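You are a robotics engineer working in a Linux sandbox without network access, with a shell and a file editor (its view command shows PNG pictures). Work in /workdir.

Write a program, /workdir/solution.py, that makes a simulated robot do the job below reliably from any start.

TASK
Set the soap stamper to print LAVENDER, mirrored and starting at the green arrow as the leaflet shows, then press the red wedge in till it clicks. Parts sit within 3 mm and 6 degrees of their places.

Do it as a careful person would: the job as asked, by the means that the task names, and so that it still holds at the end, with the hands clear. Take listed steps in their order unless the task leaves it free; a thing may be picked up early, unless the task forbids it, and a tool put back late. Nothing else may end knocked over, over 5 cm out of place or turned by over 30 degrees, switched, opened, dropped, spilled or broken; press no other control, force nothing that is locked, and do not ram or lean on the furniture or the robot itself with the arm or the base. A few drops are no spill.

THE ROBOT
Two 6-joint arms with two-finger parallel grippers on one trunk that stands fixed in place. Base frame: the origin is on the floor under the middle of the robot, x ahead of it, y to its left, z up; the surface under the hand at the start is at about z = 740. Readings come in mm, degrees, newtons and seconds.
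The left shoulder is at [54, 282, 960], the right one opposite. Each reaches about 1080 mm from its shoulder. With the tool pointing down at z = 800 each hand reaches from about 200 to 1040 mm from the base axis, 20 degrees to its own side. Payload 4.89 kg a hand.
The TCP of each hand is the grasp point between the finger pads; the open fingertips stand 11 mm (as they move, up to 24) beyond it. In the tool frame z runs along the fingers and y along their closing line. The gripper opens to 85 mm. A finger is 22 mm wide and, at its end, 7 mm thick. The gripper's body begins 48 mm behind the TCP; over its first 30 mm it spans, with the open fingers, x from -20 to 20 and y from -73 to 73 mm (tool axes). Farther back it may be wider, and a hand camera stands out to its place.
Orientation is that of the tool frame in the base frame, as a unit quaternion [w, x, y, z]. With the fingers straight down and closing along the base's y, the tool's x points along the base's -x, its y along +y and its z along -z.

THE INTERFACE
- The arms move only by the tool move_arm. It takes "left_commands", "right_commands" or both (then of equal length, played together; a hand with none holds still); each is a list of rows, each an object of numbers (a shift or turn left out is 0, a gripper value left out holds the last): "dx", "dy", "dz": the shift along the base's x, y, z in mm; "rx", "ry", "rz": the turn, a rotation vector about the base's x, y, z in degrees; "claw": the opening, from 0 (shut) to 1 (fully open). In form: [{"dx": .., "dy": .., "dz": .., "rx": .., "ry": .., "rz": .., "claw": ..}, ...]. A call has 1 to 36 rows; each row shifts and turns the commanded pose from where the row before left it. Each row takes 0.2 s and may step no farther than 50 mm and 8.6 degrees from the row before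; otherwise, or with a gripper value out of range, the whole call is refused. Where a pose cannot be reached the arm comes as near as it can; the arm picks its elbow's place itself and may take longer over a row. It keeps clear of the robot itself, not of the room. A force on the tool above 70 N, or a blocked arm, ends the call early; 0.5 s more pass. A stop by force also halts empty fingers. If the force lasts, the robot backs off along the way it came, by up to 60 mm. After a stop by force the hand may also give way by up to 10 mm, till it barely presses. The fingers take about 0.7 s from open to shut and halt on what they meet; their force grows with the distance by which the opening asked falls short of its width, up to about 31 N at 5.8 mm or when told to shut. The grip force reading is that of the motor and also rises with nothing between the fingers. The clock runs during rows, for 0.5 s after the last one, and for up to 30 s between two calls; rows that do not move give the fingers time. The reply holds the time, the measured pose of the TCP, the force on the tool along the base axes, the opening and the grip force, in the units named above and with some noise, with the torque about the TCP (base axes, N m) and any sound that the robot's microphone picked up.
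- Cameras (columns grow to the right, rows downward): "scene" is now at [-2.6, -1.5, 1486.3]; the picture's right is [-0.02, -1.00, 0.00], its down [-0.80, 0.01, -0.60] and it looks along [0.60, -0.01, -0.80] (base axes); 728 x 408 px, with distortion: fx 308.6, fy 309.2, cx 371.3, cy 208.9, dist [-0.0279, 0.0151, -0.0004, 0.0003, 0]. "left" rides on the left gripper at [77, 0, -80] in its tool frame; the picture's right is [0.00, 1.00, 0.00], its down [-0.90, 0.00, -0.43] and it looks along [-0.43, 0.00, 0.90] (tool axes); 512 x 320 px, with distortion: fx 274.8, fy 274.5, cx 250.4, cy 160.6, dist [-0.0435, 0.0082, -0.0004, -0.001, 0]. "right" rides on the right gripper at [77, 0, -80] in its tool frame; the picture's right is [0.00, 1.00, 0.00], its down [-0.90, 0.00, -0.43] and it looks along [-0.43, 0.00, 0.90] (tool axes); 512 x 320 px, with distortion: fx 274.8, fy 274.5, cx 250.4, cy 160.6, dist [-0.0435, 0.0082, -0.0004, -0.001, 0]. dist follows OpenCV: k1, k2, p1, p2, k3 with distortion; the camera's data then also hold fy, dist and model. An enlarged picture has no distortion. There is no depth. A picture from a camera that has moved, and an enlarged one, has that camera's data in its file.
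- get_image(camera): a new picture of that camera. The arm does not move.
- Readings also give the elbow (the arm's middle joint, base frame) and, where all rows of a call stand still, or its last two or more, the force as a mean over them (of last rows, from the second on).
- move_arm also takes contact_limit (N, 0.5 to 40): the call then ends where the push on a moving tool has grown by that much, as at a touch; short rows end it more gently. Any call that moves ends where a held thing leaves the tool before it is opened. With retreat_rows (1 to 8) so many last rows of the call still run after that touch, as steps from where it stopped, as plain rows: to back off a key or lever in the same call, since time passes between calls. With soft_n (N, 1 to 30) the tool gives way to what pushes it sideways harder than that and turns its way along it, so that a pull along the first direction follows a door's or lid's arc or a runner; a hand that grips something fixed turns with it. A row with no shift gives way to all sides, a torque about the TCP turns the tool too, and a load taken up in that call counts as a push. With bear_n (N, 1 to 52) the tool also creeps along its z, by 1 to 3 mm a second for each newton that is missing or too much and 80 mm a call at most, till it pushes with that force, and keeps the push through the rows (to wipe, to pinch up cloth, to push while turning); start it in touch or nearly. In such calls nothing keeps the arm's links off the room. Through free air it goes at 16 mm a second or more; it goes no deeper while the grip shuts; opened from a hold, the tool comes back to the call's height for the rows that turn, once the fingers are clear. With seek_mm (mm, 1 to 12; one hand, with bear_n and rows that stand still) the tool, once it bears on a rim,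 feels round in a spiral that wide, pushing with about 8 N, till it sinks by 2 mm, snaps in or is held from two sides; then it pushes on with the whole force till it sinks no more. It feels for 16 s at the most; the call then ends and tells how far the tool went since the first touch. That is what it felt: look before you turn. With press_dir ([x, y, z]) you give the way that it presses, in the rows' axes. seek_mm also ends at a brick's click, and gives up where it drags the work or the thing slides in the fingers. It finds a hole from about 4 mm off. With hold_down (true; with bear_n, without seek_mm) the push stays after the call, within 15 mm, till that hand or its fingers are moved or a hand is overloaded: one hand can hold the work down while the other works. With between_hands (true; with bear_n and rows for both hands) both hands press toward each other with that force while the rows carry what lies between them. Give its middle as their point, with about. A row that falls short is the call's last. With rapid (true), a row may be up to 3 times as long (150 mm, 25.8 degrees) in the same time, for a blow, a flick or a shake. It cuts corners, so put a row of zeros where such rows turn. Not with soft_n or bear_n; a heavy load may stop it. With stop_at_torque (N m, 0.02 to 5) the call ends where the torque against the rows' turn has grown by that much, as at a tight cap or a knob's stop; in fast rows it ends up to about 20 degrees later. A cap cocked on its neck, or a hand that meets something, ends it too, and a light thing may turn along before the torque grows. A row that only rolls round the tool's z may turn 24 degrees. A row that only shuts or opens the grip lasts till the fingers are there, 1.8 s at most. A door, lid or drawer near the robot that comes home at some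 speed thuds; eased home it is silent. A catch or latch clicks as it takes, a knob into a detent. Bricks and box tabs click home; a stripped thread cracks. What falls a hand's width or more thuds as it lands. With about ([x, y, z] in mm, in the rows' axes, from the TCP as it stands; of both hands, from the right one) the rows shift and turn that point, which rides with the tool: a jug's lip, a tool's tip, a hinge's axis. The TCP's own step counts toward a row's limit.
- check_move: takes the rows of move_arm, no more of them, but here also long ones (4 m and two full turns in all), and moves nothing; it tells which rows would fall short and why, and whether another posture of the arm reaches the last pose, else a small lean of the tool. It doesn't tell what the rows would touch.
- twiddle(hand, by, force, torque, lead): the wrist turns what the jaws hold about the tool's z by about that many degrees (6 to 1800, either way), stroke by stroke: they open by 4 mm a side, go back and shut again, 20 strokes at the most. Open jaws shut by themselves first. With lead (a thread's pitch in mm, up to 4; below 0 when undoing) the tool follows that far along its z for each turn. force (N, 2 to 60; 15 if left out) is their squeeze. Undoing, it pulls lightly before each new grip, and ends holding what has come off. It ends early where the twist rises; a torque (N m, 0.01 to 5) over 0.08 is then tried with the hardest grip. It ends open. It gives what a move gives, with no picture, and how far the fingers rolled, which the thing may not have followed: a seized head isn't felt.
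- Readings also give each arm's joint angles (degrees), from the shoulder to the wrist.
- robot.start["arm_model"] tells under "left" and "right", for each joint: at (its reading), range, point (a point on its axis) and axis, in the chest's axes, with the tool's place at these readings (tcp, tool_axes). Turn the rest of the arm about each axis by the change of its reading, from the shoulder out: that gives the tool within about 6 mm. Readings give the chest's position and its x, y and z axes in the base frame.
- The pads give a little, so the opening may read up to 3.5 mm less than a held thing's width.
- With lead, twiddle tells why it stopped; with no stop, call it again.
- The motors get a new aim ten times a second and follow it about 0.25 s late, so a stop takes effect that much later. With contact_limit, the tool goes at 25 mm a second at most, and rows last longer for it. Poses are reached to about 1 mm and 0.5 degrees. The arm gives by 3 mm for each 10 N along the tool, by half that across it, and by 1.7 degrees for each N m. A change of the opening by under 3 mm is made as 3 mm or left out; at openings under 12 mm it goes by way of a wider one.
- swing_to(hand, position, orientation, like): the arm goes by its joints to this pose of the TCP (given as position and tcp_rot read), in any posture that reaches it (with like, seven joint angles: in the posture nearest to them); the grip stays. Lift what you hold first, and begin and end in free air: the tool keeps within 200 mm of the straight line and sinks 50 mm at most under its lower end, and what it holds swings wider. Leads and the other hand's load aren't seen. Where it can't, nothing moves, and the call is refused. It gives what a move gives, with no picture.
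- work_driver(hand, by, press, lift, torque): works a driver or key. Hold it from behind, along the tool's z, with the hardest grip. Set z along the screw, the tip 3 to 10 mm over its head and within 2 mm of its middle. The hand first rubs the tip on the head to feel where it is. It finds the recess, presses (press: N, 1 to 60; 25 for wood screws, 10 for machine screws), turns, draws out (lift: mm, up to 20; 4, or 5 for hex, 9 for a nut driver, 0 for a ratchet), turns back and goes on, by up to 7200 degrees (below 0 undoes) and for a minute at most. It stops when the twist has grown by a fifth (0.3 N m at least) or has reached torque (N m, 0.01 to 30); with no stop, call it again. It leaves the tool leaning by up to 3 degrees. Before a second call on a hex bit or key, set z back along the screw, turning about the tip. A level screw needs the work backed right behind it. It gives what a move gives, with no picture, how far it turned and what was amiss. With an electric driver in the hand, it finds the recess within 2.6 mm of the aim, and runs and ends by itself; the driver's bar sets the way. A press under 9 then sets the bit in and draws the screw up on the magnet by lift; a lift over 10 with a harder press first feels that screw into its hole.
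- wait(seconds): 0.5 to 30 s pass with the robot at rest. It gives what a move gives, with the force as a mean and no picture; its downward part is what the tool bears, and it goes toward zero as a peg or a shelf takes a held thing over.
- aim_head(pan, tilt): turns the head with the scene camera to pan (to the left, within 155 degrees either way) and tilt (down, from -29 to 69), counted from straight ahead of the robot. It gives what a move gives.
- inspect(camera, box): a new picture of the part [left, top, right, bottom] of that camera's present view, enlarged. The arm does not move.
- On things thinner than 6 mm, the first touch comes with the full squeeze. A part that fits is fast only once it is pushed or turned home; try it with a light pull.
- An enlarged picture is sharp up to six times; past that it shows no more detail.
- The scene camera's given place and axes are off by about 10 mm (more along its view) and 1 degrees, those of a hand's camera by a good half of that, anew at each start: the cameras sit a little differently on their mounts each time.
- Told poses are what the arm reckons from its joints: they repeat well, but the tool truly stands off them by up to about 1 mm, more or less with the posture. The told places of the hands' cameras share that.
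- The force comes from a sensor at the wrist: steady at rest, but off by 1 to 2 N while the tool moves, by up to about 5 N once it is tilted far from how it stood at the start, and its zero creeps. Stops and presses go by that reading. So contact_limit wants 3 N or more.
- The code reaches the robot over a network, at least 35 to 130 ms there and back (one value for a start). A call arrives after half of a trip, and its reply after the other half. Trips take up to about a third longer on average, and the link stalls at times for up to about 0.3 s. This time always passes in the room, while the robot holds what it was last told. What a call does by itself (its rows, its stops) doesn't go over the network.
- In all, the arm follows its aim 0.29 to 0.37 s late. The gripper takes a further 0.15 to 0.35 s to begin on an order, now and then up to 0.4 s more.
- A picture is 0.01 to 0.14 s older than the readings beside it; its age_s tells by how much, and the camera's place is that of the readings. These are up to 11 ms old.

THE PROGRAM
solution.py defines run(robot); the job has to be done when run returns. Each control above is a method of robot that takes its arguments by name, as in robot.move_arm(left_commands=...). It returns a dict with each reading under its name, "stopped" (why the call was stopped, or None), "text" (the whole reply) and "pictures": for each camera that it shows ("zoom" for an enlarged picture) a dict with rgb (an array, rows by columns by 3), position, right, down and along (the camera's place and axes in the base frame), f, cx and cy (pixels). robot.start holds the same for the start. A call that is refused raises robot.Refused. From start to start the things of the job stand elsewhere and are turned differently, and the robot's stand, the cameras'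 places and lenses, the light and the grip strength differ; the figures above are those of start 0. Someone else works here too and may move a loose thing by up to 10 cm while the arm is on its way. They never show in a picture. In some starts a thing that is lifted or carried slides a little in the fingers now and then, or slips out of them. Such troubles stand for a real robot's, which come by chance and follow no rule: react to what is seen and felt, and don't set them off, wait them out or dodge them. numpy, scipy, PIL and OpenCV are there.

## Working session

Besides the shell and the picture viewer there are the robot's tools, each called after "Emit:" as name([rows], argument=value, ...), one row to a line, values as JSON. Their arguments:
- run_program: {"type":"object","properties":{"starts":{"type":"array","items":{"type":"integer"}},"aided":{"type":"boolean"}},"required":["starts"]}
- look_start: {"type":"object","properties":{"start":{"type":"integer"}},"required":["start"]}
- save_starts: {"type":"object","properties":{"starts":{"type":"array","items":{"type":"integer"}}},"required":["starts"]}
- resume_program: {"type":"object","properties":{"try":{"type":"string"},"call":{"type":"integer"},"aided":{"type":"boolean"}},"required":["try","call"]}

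Start 0 reads:
time: 0.0
left_position: [591.8, 261.9, 1009.4]
left_tcp_rot: [0.0, 0.0, 1.0, 0.0]
left_force: [0.0, 0.0, 0.0]
left_wrist_torque: [0.0, 0.0, 0.0]
left_width: 85.2
left_grip_force: 0.1
left_joint angles: [2.6, 9.2, 0.0, 99.9, 109.1, 90.0, 2.6]
left_elbow: [127.1, 410.2, 1380.0]
right_position: [658.6, -203.5, 1019.3]
right_tcp_rot: [0.0, 0.0, 1.0, 0.0]
right_force: [0.0, 0.0, 0.0]
right_wrist_torque: [0.0, 0.0, 0.0]
right_width: 85.2
right_grip_force: 0.0
right_joint angles: [7.7, 19.7, 0.0, 85.0, 104.6, 90.0, 7.7]
right_elbow: [201.0, -393.8, 1359.9]
chest position: [-0.2, 0.1, 959.9]
chest axes: [[1.0, 0.0, 0.0], [0.0, 1.0, 0.0], [0.0, 0.0, 1.0]]
head pan, tilt: [-1.0, 52.9]
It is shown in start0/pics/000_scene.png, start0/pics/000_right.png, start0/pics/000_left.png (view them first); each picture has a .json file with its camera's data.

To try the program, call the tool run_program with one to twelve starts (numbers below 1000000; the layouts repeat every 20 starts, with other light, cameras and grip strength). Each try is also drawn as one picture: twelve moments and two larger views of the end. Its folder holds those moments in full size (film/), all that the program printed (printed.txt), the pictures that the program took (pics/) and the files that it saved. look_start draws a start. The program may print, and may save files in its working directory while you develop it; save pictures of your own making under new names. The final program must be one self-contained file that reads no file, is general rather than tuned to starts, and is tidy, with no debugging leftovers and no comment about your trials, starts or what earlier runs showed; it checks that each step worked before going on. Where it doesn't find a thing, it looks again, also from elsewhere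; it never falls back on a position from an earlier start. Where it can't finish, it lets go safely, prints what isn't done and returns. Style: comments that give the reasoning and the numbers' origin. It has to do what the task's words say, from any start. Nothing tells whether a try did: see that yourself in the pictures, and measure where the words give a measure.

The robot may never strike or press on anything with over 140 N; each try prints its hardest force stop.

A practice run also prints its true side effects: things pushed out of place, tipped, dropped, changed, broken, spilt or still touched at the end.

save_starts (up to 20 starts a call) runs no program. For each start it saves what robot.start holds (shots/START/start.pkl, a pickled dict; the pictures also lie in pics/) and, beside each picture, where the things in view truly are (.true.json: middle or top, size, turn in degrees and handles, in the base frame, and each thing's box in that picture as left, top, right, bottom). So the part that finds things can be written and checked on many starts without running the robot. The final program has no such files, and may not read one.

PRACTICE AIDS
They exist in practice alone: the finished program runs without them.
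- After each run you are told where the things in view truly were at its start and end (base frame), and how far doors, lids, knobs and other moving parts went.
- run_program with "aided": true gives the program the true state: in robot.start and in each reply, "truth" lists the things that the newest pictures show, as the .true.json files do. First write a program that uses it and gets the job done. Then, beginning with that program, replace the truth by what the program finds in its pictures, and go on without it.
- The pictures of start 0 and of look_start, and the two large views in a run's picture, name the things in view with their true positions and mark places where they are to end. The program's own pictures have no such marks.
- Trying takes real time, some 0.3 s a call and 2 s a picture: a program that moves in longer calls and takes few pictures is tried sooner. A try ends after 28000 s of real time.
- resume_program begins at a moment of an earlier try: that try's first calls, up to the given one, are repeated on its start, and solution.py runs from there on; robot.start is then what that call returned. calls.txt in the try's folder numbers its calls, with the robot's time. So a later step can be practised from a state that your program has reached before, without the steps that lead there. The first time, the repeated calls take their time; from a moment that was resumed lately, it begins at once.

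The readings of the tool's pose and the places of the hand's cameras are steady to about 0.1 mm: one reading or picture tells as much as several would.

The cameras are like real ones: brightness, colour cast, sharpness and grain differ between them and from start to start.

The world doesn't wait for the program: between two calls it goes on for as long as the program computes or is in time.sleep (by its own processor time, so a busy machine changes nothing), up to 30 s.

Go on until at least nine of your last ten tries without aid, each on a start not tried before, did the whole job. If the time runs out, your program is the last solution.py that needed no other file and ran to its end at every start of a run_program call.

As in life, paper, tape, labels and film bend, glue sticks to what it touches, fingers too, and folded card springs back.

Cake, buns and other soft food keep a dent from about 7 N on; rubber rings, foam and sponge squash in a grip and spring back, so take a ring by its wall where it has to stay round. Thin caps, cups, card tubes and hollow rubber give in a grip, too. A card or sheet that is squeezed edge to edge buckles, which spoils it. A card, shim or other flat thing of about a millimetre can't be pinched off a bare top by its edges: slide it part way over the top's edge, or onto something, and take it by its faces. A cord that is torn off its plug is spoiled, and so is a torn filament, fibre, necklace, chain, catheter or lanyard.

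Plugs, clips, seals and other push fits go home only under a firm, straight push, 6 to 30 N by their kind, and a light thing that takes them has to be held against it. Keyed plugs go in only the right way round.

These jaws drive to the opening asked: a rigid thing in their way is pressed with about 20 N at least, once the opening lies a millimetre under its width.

```bash
cd /workdir; ls -laR . | head -50; cat start0/pics/*.json
```

```text
.:
total 16
drwxr-xr-x  4 agent agent 4096 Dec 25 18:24 .
drwxr-xr-x 22 root  root  4096 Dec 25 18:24 ..
drwxr-xr-x  2 agent agent 4096 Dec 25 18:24 pics
drwxr-xr-x  3 agent agent 4096 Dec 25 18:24 start0

./pics:
total 8
drwxr-xr-x 2 agent agent 4096 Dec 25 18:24 .
drwxr-xr-x 4 agent agent 4096 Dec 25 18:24 ..

./start0:
total 12
drwxr-xr-x 3 agent agent 4096 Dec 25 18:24 .
drwxr-xr-x 4 agent agent 4096 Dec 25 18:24 ..
drwxr-xr-x 2 agent agent 4096 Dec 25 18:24 pics

./start0/pics:
total 860
drwxr-xr-x 2 agent agent   4096 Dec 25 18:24 .
drwxr-xr-x 3 agent agent   4096 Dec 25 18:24 ..
-rw-r--r-- 1 agent agent    274 Jan  1  1970 000_left.json
-rw-r--r-- 1 agent agent 220311 Jan  1  1970 000_left.png
-rw-r--r-- 1 agent agent    271 Jan  1  1970 000_right.json
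-rw-r--r-- 1 agent agent 263357 Jan  1  1970 000_right.png
-rw-r--r-- 1 agent agent    273 Jan  1  1970 000_scene.json
-rw-r--r-- 1 agent agent 370838 Jan  1  1970 000_scene.png
{"position": [514.7, 263.6, 1089.7], "right": [-0.0001, 1.0, -0.0003], "down": [0.9022, 0.0002, 0.4313], "along": [0.4313, -0.0002, -0.9022], "f": 274.8, "cx": 250.4, "cy": 160.6, "fy": 274.5, "dist": [-0.0435, 0.0082, -0.0004, -0.001, 0], "model": "radial", "age_s": 0.036}{"position": [580.6, -202.8, 1099.6], "right": [0.0001, 1.0, 0.0003], "down": [0.902, -0.0003, 0.4317], "along": [0.4317, 0.0002, -0.902], "f": 274.8, "cx": 250.4, "cy": 160.6, "fy": 274.5, "dist": [-0.0435, 0.0082, -0.0004, -0.001, 0], "model": "radial", "age_s": 0.046}{"position": [-2.6, -1.5, 1486.3], "right": [-0.018, -0.9998, 0.0], "down": [-0.7971, 0.0144, -0.6037], "along": [0.6036, -0.0109, -0.7972], "f": 308.6, "cx": 371.3, "cy": 208.9, "fy": 309.2, "dist": [-0.0279, 0.0151, -0.0004, 0.0003, 0], "model": "radial", "age_s": 0.027}
```

View /workdir/start0/pics/000_scene.png

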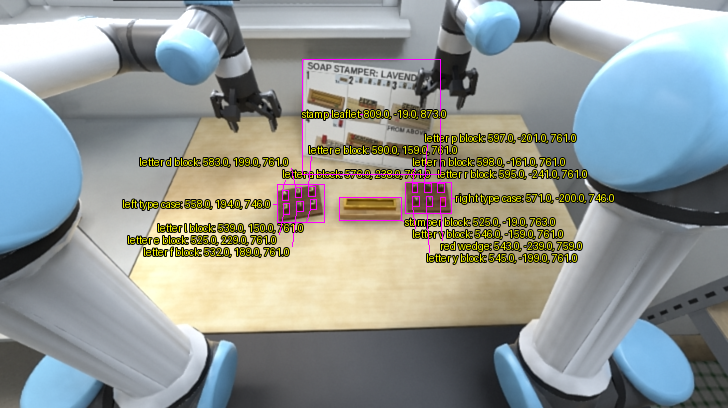

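View /workdir/start0/pics/000_right.png

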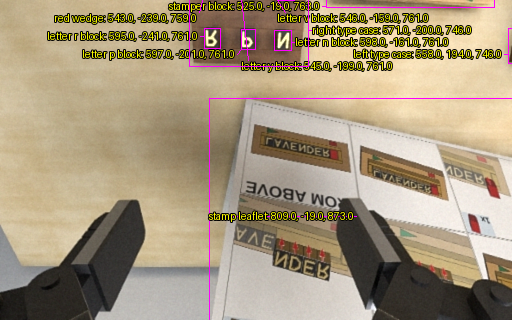

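View /workdir/start0/pics/000_left.png

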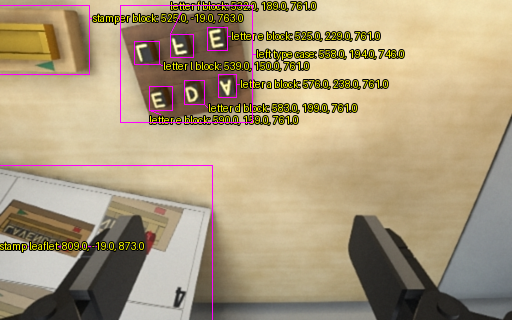

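Emit:
save_starts(starts=[0,1,2,3,4,5,6,7,8,9,10,11,12,13,14,15,16,17,18,19])

```text
shots/0: start.pkl, pics/000_scene.true.json, pics/000_right.true.json, pics/000_left.true.json
shots/1: start.pkl, pics/000_scene.true.json, pics/000_right.true.json, pics/000_left.true.json
shots/2: start.pkl, pics/000_scene.true.json, pics/000_right.true.json, pics/000_left.true.json
shots/3: start.pkl, pics/000_scene.true.json, pics/000_right.true.json, pics/000_left.true.json
shots/4: start.pkl, pics/000_scene.true.json, pics/000_right.true.json, pics/000_left.true.json
shots/5: start.pkl, pics/000_scene.true.json, pics/000_right.true.json, pics/000_left.true.json
shots/6: start.pkl, pics/000_scene.true.json, pics/000_right.true.json, pics/000_left.true.json
shots/7: start.pkl, pics/000_scene.true.json, pics/000_right.true.json, pics/000_left.true.json
shots/8: start.pkl, pics/000_scene.true.json, pics/000_right.true.json, pics/000_left.true.json
shots/9: start.pkl, pics/000_scene.true.json, pics/000_right.true.json, pics/000_left.true.json
shots/10: start.pkl, pics/000_scene.true.json, pics/000_right.true.json, pics/000_left.true.json
shots/11: start.pkl, pics/000_scene.true.json, pics/000_right.true.json, pics/000_left.true.json
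shots/12: start.pkl, pics/000_scene.true.json, pics/000_right.true.json, pics/000_left.true.json
shots/13: start.pkl, pics/000_scene.true.json, pics/000_right.true.json, pics/000_left.true.json
shots/14: start.pkl, pics/000_scene.true.json, pics/000_right.true.json, pics/000_left.true.json
shots/15: start.pkl, pics/000_scene.true.json, pics/000_right.true.json, pics/000_left.true.json
shots/16: start.pkl, pics/000_scene.true.json, pics/000_right.true.json, pics/000_left.true.json
shots/17: start.pkl, pics/000_scene.true.json, pics/000_right.true.json, pics/000_left.true.json
shots/18: start.pkl, pics/000_scene.true.json, pics/000_right.true.json, pics/000_left.true.json
shots/19: start.pkl, pics/000_scene.true.json, pics/000_right.true.json, pics/000_left.true.json
```

```bash
cd /workdir; cat > solution.py <<'EOF'
import numpy as np
def run(robot):
    print({k:(v if k not in('pictures',) else list(v)) for k,v in robot.start.items()})
    r=robot.inspect(camera="scene", box=[295,50,450,180])
    print(r['text'])
    r=robot.inspect(camera="scene", box=[330,180,410,230])
    r=robot.inspect(camera="scene", box=[265,170,335,230])
    r=robot.inspect(camera="scene", box=[395,170,465,230])
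    print({k:v for k,v in r['pictures']['zoom'].items() if k!='rgb'}, r['pictures']['zoom']['rgb'].shape)
EOF
nproc; free -g; python3 -c "import cv2,scipy,numpy;print(cv2.__version__,scipy.__version__,numpy.__version__)"; pip list 2>/dev/null; fc-list | head
```

```text
2
               total        used        free      shared  buff/cache   available
Mem:               3           0           3           0           0           3
Swap:              0           0           0
4.12.0 1.16.1 2.3.5bash: fc-list: command not found
```

Emit:
run_program(starts=[0], aided=true)

```text
start 0: the program ran to its end; ended at 0 s after 4 calls; force stops 0; side effects: none; picture: runs/002_start0/film.png
truly, at the start (base frame, mm): stamper block middle [525.0, -19.0, 763.0], turned 88.0 degrees; letter l block middle [539.0, 150.0, 761.0], turned -80.0 degrees; letter a block middle [576.0, 238.0, 761.0], turned -80.0 degrees; letter v block middle [546.0, -159.0, 761.0], turned -92.0 degrees; letter e block middle [525.0, 229.0, 761.0], turned -80.0 degrees; letter n block middle [598.0, -161.0, 761.0], turned -92.0 degrees; letter d block middle [583.0, 199.0, 761.0], turned -80.0 degrees; letter e block middle [590.0, 159.0, 761.0], turned -80.0 degrees; letter r block middle [595.0, -241.0, 761.0], turned -92.0 degrees; red wedge middle [543.0, -239.0, 759.0], turned -92.0 degrees; letter f block middle [532.0, 189.0, 761.0], turned -80.0 degrees; letter p block middle [597.0, -201.0, 761.0], turned -92.0 degrees; left type case middle [558.0, 194.0, 746.0], turned -80.0 degrees; letter y block middle [545.0, -199.0, 761.0], turned -92.0 degrees; right type case middle [571.0, -200.0, 746.0], turned -92.0 degrees; stamp leaflet middle [809.0, -19.0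, 873.0], turned -103.0 degrees
truly, at the end (base frame, mm): stamper block middle [525.0, -19.0, 763.0], turned 88.0 degrees; letter l block middle [539.0, 150.0, 761.0], turned -80.0 degrees; letter a block middle [576.0, 238.0, 761.0], turned -80.0 degrees; letter v block middle [546.0, -159.0, 761.0], turned -92.0 degrees; letter e block middle [525.0, 229.0, 761.0], turned -80.0 degrees; letter n block middle [598.0, -161.0, 761.0], turned -92.0 degrees; letter d block middle [583.0, 199.0, 761.0], turned -80.0 degrees; letter e block middle [590.0, 159.0, 761.0], turned -80.0 degrees; letter r block middle [595.0, -241.0, 761.0], turned -92.0 degrees; red wedge middle [543.0, -239.0, 759.0], turned -92.0 degrees; letter f block middle [532.0, 189.0, 761.0], turned -80.0 degrees; letter p block middle [597.0, -201.0, 761.0], turned -92.0 degrees; left type case middle [558.0, 194.0, 746.0], turned -80.0 degrees; letter y block middle [545.0, -199.0, 761.0], turned -92.0 degrees; right type case middle [571.0, -200.0, 746.0], turned -92.0 degrees; stamp leaflet middle [809.0, -19.0, 873.0], turned -103.0 degrees
 'tilt': 0, 'foot_top_z': [748.0, 774.0]}, {'name': 'letter p block', 'centre': [597.0, -201.0, 761.0], 'size': [15.0, 20.0, 26.0], 'yaw': -92.0, 'tilt': 0, 'foot_top_z': [748.0, 774.0]}, {'name': 'left type case', 'centre': [558.0, 194.0, 746.0], 'size': [130.0, 110.0, 13.0], 'yaw': -80.0, 'tilt': 0, 'foot_top_z': [740.0, 753.0]}, {'name': 'letter y block', 'centre': [545.0, -199.0, 761.0], 'size': [15.0, 20.0, 26.0], 'yaw': -92.0, 'tilt': 0, 'foot_top_z': [748.0, 774.0]}, {'name': 'right type case', 'centre': [571.0, -200.0, 746.0], 'size': [130.0, 110.0, 13.0], 'yaw': -92.0, 'tilt': 0, 'foot_top_z': [740.0, 753.0]}, {'name': 'stamp leaflet', 'centre':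 [809.0, -19.0, 873.0], 'size': [420.0, 193.0, 265.0], 'yaw': -103.0, 'tilt': 0, 'foot_top_z': [740.0, 1005.0]}], 'pictures': ['scene', 'right', 'left'], 'arm_model': {'left': {'at': [2.57, 9.18, 0.0, 99.93, 109.12, 89.98, 2.59], 'range': [[-170.0, 170.0], [-95.0, 112.0], [0.0, 0.0], [2.0, 164.0], [-66.0, 273.0], [-170.0, 170.0], [-175.0, 175.0]], 'point': [[60.0, 420.0, 0.0], [53.8, 282.1, 0.0], [53.8, 282.1, 0.0], [127.5, 410.0, 419.6], [497.5, 393.4, 291.2], [491.8, 266.5, 291.2], [591.7, 262.0, 191.2]], 'axis': [[0.0, 0.0, -1.0], [0.0448, 0.999, 0.0], [0.0, 0.0, 0.0], [0.0448, 0.999, 0.0], [-0.0448, -0.999, 0.0], [0.999, -0.0448, 0.0001], [0.0, 0.0004, 1.0]], 'slides': [False, False, False, False, False, False, False], 'tcp': [591.7, 261.9, 49.1], 'tool_axes': [[-1.0, -0.0004, 0.0], [-0.0004, 1.0, -0.0004], [0.0, -0.0004, -1.0]]}, 'right': {'at': [7.71, 19.66, 0.0, 84.96, 104.63, 90.01, 7.71], 'range': [[-170.0, 170.0], [-95.0, 112.0], [0.0, 0.0], [2.0, 164.0], [-66.0, 273.0], [-170.0, 170.0], [-175.0, 175.0]], 'point': [[60.0, -420.0, 0.0], [41.5, -283.2, 0.0], [41.5, -283.2, 0.0], [200.8, -393.9, 400.2], [576.6, -343.0, 301.3], [559.6, -217.1, 301.3], [658.7, -203.7, 201.3]], 'axis': [[0.0, 0.0, 1.0], [-0.1342, 0.991, 0.0], [0.0, 0.0, 0.0], [-0.1342, 0.991, 0.0], [0.1342, -0.991, 0.0], [-0.991, -0.1342, -0.0002], [0.0002, -0.0001, -1.0]], 'slides': [False, False, False, False, False, False, False], 'tcp': [658.7, -203.8, 59.3], 'tool_axes': [[-1.0, 0.0, -0.0002], [0.0, 1.0, -0.0001], [0.0002, -0.0001, -1.0]]}}}
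3.12 times; it has an f, cx and cy of its own
{'position': array([  -2.6,   -1.5, 1486.3]), 'right': array([-0.018 , -0.9998,  0.    ]), 'down': array([-0.7971,  0.0144, -0.6037]), 'along': array([ 0.6036, -0.0109, -0.7972]), 'f': 2103.8, 'cx': -37.2, 'cy': 264.9, 'age_s': 0.034} (409, 728, 3)
```

```bash
cd /workdir; ls -R runs shots/0 | head -60; cat runs/002_start0/printed.txt | head -c 5000; echo; cat shots/0/pics/000_scene.true.json
```

```text
runs:
002_start0

runs/002_start0:
calls.txt
film
film.png
pics
printed.txt
solution.py

runs/002_start0/film:
00_0s.png
01_0s.png
02_0s.png
03_0s.png
04_0s.png
05_0s.png
06_0s.png
07_0s.png
08_0s.png
09_0s.png
10_0s.png
11_0s.png

runs/002_start0/pics:
000_left.json
000_left.png
000_right.json
000_right.png
000_scene.json
000_scene.png
001_zoom.json
001_zoom.png
002_zoom.json
002_zoom.png
003_zoom.json
003_zoom.png
004_zoom.json
004_zoom.png

shots/0:
pics
start.pkl

shots/0/pics:
000_left.json
000_left.png
000_left.true.json
000_right.json
000_right.png
000_right.true.json
000_scene.json
000_scene.png
000_scene.true.json
{'stopped': None, 'text': 'time: 0.0\nleft_position: [591.8, 261.9, 1009.4]\nleft_tcp_rot: [0.0, 0.0, 1.0, 0.0]\nleft_force: [0.0, 0.0, 0.0]\nleft_wrist_torque: [0.0, 0.0, 0.0]\nleft_width: 85.2\nleft_grip_force: 0.1\nleft_joint angles: [2.6, 9.2, 0.0, 99.9, 109.1, 90.0, 2.6]\nleft_elbow: [127.1, 410.2, 1380.0]\nright_position: [658.6, -203.5, 1019.3]\nright_tcp_rot: [0.0, 0.0, 1.0, 0.0]\nright_force: [0.0, 0.0, 0.0]\nright_wrist_torque: [0.0, 0.0, 0.0]\nright_width: 85.2\nright_grip_force: 0.0\nright_joint angles: [7.7, 19.7, 0.0, 85.0, 104.6, 90.0, 7.7]\nright_elbow: [201.0, -393.8, 1359.9]\nchest position: [-0.2, 0.1, 959.9]\nchest axes: [[1.0, 0.0, 0.0], [0.0, 1.0, 0.0], [0.0, 0.0, 1.0]]\nhead pan, tilt: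 [-1.0, 52.9]', 'time': 0.0, 'left_position': [591.8, 261.9, 1009.4], 'left_tcp_rot': [0.0, 0.0, 1.0, 0.0], 'left_force': [0.0, 0.0, 0.0], 'left_wrist_torque': [0.0, 0.0, 0.0], 'left_width': 85.2, 'left_grip_force': 0.1, 'left_joint angles': [2.6, 9.2, 0.0, 99.9, 109.1, 90.0, 2.6], 'left_elbow': [127.1, 410.2, 1380.0], 'right_position': [658.6, -203.5, 1019.3], 'right_tcp_rot': [0.0, 0.0, 1.0, 0.0], 'right_force': [0.0, 0.0, 0.0], 'right_wrist_torque': [0.0, 0.0, 0.0], 'right_width': 85.2, 'right_grip_force': 0.0, 'right_joint angles': [7.7, 19.7, 0.0, 85.0, 104.6, 90.0, 7.7], 'right_elbow': [201.0, -393.8, 1359.9], 'chest position': [-0.2, 0.1, 959.9], 'chest axes': [[1.0, 0.0, 0.0], [0.0, 1.0, 0.0], [0.0, 0.0, 1.0]], 'head pan, tilt': [-1.0, 52.9], 'truth': [{'name': 'stamper block', 'centre': [525.0, -19.0, 763.0], 'size': [180.0, 64.0, 46.0], 'yaw': 88.0, 'tilt': 0, 'foot_top_z': [740.0, 786.0]}, {'name': 'letter l block', 'centre': [539.0, 150.0, 761.0], 'size': [15.0, 20.0, 26.0], 'yaw': -80.0, 'tilt': 0, 'foot_top_z': [748.0, 774.0]}, {'name': 'letter a block', 'centre': [576.0, 238.0, 761.0], 'size': [15.0, 20.0, 26.0], 'yaw': -80.0, 'tilt': 0, 'foot_top_z': [748.0, 774.0]}, {'name': 'letter v block', 'centre': [546.0, -159.0, 761.0], 'size': [15.0, 20.0, 26.0], 'yaw': -92.0, 'tilt': 0, 'foot_top_z': [748.0, 774.0]}, {'name': 'letter e block', 'centre': [525.0, 229.0, 761.0], 'size': [15.0, 20.0, 26.0], 'yaw': -80.0, 'tilt': 0, 'foot_top_z': [748.0, 774.0]}, {'name': 'letter n block', 'centre': [598.0, -161.0, 761.0], 'size': [15.0, 20.0, 26.0], 'yaw': -92.0, 'tilt': 0, 'foot_top_z': [748.0, 774.0]}, {'name': 'letter d block', 'centre': [583.0, 199.0, 761.0], 'size': [15.0, 20.0, 26.0], 'yaw': -80.0, 'tilt': 0, 'foot_top_z': [748.0, 774.0]}, {'name': 'letter e block',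 'centre': [590.0, 159.0, 761.0], 'size': [15.0, 20.0, 26.0], 'yaw': -80.0, 'tilt': 0, 'foot_top_z': [748.0, 774.0]}, {'name': 'letter r block', 'centre': [595.0, -241.0, 761.0], 'size': [15.0, 20.0, 26.0], 'yaw': -92.0, 'tilt': 0, 'foot_top_z': [748.0, 774.0]}, {'name': 'red wedge', 'centre': [543.0, -239.0, 759.0], 'size': [14.0, 20.0, 23.0], 'yaw': -92.0, 'tilt': 0, 'foot_top_z': [748.0, 771.0]}, {'name': 'letter f block', 'centre': [532.0, 189.0, 761.0], 'size': [15.0, 20.0, 26.0], 'yaw': -80.0, 'tilt': 0, 'foot_top_z': [748.0, 774.0]}, {'name': 'letter p block', 'centre': [597.0, -201.0, 761.0], 'size': [15.0, 20.0, 26.0], 'yaw': -92.0, 'tilt': 0, 'foot_top_z': [748.0, 774.0]}, {'name': 'left type case', 'centre': [558.0, 194.0, 746.0], 'size': [130.0, 110.0, 13.0], 'yaw': -80.0, 'tilt': 0, 'foot_top_z': [740.0, 753.0]}, {'name': 'letter y block', 'centre': [545.0, -199.0, 761.0], 'size': [15.0, 20.0, 26.0], 'yaw': -92.0, 'tilt': 0, 'foot_top_z': [748.0, 774.0]}, {'name': 'right type case', 'centre': [571.0, -200.0, 746.0], 'size': [130.0, 110.0, 13.0], 'yaw': -92.0, 'tilt': 0, 'foot_top_z': [740.0, 753.0]}, {'name': 'stamp leaflet', 'centre': [809.0, -19.0, 873.0], 'size': [420.0, 193.0, 265.0], 'yaw': -103.0, 'tilt': 0, 'foot_top_z': [740.0, 1005.0]}], 'pictures': ['scene', 'right', 'left'], 'arm_model': {'left': {'at': [2.57, 9.18, 0.0, 99.93, 109.12, 89.98, 2.59], 'range': [[-170.0, 170.0], [-95.0, 112.0], [0.0, 0.0], [2.0, 164.0], [-66.0, 273.0], [-170.0, 170.0], [-175.0, 175.0]], 'point': [[60.0, 420.0, 0.0], [53.8, 282.1, 0.0], [53.8, 282.1, 0.0], [127.5, 410.0, 419.6], [497.5, 393.4, 291.2], [491.8, 266.5, 291.2], [591.7, 262.0, 191.2]], 'axis': [[0.0, 0.0, -1.0], [0.0448, 0.999, 0.0], [0.0, 0.0, 0.0], [0.0448, 0.999, 0.0], [-0.0448, -0.999, 0.0], [0.999, -0.0448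, 0.0001], [0.0, 0.0004, 1.0]], 'slides': [False, False, False, False, False, False, False], 'tcp': [591.7, 261.9, 49.1], 'tool_axes': [[-1.0, -0.0004, 0.0], [-0.0004, 1.0, -0.0004], [0.0, -0.0004, -1.0]]}, 'right': {'at': [7.71, 19.66, 0.0, 84.96, 104.63, 90.01, 7.71], 'range': [[-170.0, 170.0], [-95.0, 112.0], [0.0, 0.0], [2.0, 164.0], [-66.0, 273.0], [-170.0, 170.0], [-175.0, 175.0]], 'point': [[60.0, -420.0, 0.0], [41.5, -283.2, 0.0], [41.5, -283.2, 0.0], [200.8, -393.9, 400.2], [576.6, -343.0, 301.3], [559.6, -217.1, 301.3], [658.7, -203.7, 201.3]], 'axis': [[0.0, 0.0, 1.0], [-0.1342, 0.991, 0.0], [0.0, 0.0, 0.0], [-0.1342, 0.991, 0.0], [0.1342, -0.991, 0.0]
{"time_s": 0.0, "things": [{"name": "stamper block", "centre": [525.0, -19.0, 763.0], "size": [180.0, 64.0, 46.0], "yaw": 88.0, "tilt": 0, "foot_top_z": [740.0, 786.0], "box": [339, 197, 401, 220]}, {"name": "letter l block", "centre": [539.0, 150.0, 761.0], "size": [15.0, 20.0, 26.0], "yaw": -80.0, "tilt": 0, "foot_top_z": [748.0, 774.0], "box": [310, 199, 316, 209]}, {"name": "letter a block", "centre": [576.0, 238.0, 761.0], "size": [15.0, 20.0, 26.0], "yaw": -80.0, "tilt": 0, "foot_top_z": [748.0, 774.0], "box": [282, 190, 288, 200]}, {"name": "letter v block", "centre": [546.0, -159.0, 761.0], "size": [15.0, 20.0, 26.0], "yaw": -92.0, "tilt": 0, "foot_top_z": [748.0, 774.0], "box": [412, 196, 419, 206]}, {"name": "letter e block", "centre": [525.0, 229.0, 761.0], "size": [15.0, 20.0, 26.0], "yaw": -80.0, "tilt": 0, "foot_top_z": [748.0, 774.0], "box": [283, 203, 289, 214]}, {"name": "letter n block", "centre": [598.0, -161.0, 761.0], "size": [15.0, 20.0, 26.0], "yaw": -92.0, "tilt": 0, "foot_top_z": [748.0, 774.0], "box": [412, 183, 417, 192]}, {"name": "letter d block", "centre": [583.0, 199.0, 761.0], "size":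 [15.0, 20.0, 26.0], "yaw": -80.0, "tilt": 0, "foot_top_z": [748.0, 774.0], "box": [295, 187, 301, 197]}, {"name": "letter e block", "centre": [590.0, 159.0, 761.0], "size": [15.0, 20.0, 26.0], "yaw": -80.0, "tilt": 0, "foot_top_z": [748.0, 774.0], "box": [308, 186, 315, 196]}, {"name": "letter r block", "centre": [595.0, -241.0, 761.0], "size": [15.0, 20.0, 26.0], "yaw": -92.0, "tilt": 0, "foot_top_z": [748.0, 774.0], "box": [437, 183, 444, 192]}, {"name": "red wedge", "centre": [543.0, -239.0, 759.0], "size": [14.0, 20.0, 23.0], "yaw": -92.0, "tilt": 0, "foot_top_z": [748.0, 771.0], "box": [440, 197, 445, 206]}, {"name": "letter f block", "centre": [532.0, 189.0, 761.0], "size": [15.0, 20.0, 26.0], "yaw": -80.0, "tilt": 0, "foot_top_z": [748.0, 774.0], "box": [296, 201, 303, 211]}, {"name": "letter p block", "centre": [597.0, -201.0, 761.0], "size": [15.0, 20.0, 26.0], "yaw": -92.0, "tilt": 0, "foot_top_z": [748.0, 774.0], "box": [424, 183, 431, 192]}, {"name": "left type case", "centre": [558.0, 194.0, 746.0], "size": [130.0, 110.0, 13.0], "yaw": -80.0, "tilt": 0, "foot_top_z": [740.0, 753.0], "box": [277, 184, 324, 222]}, {"name": "letter y block", "centre": [545.0, -199.0, 761.0], "size": [15.0, 20.0, 26.0], "yaw": -92.0, "tilt": 0, "foot_top_z": [748.0, 774.0], "box": [426, 196, 432, 206]}, {"name": "right type case", "centre": [571.0, -200.0, 746.0], "size": [130.0, 110.0, 13.0], "yaw": -92.0, "tilt": 0, "foot_top_z": [740.0, 753.0], "box": [405, 182, 451, 213]}, {"name": "stamp leaflet", "centre": [809.0, -19.0, 873.0], "size": [420.0, 193.0, 265.0], "yaw": -103.0, "tilt": 0, "foot_top_z": [740.0, 1005.0], "box": [302, 59, 440, 174]}]}
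```

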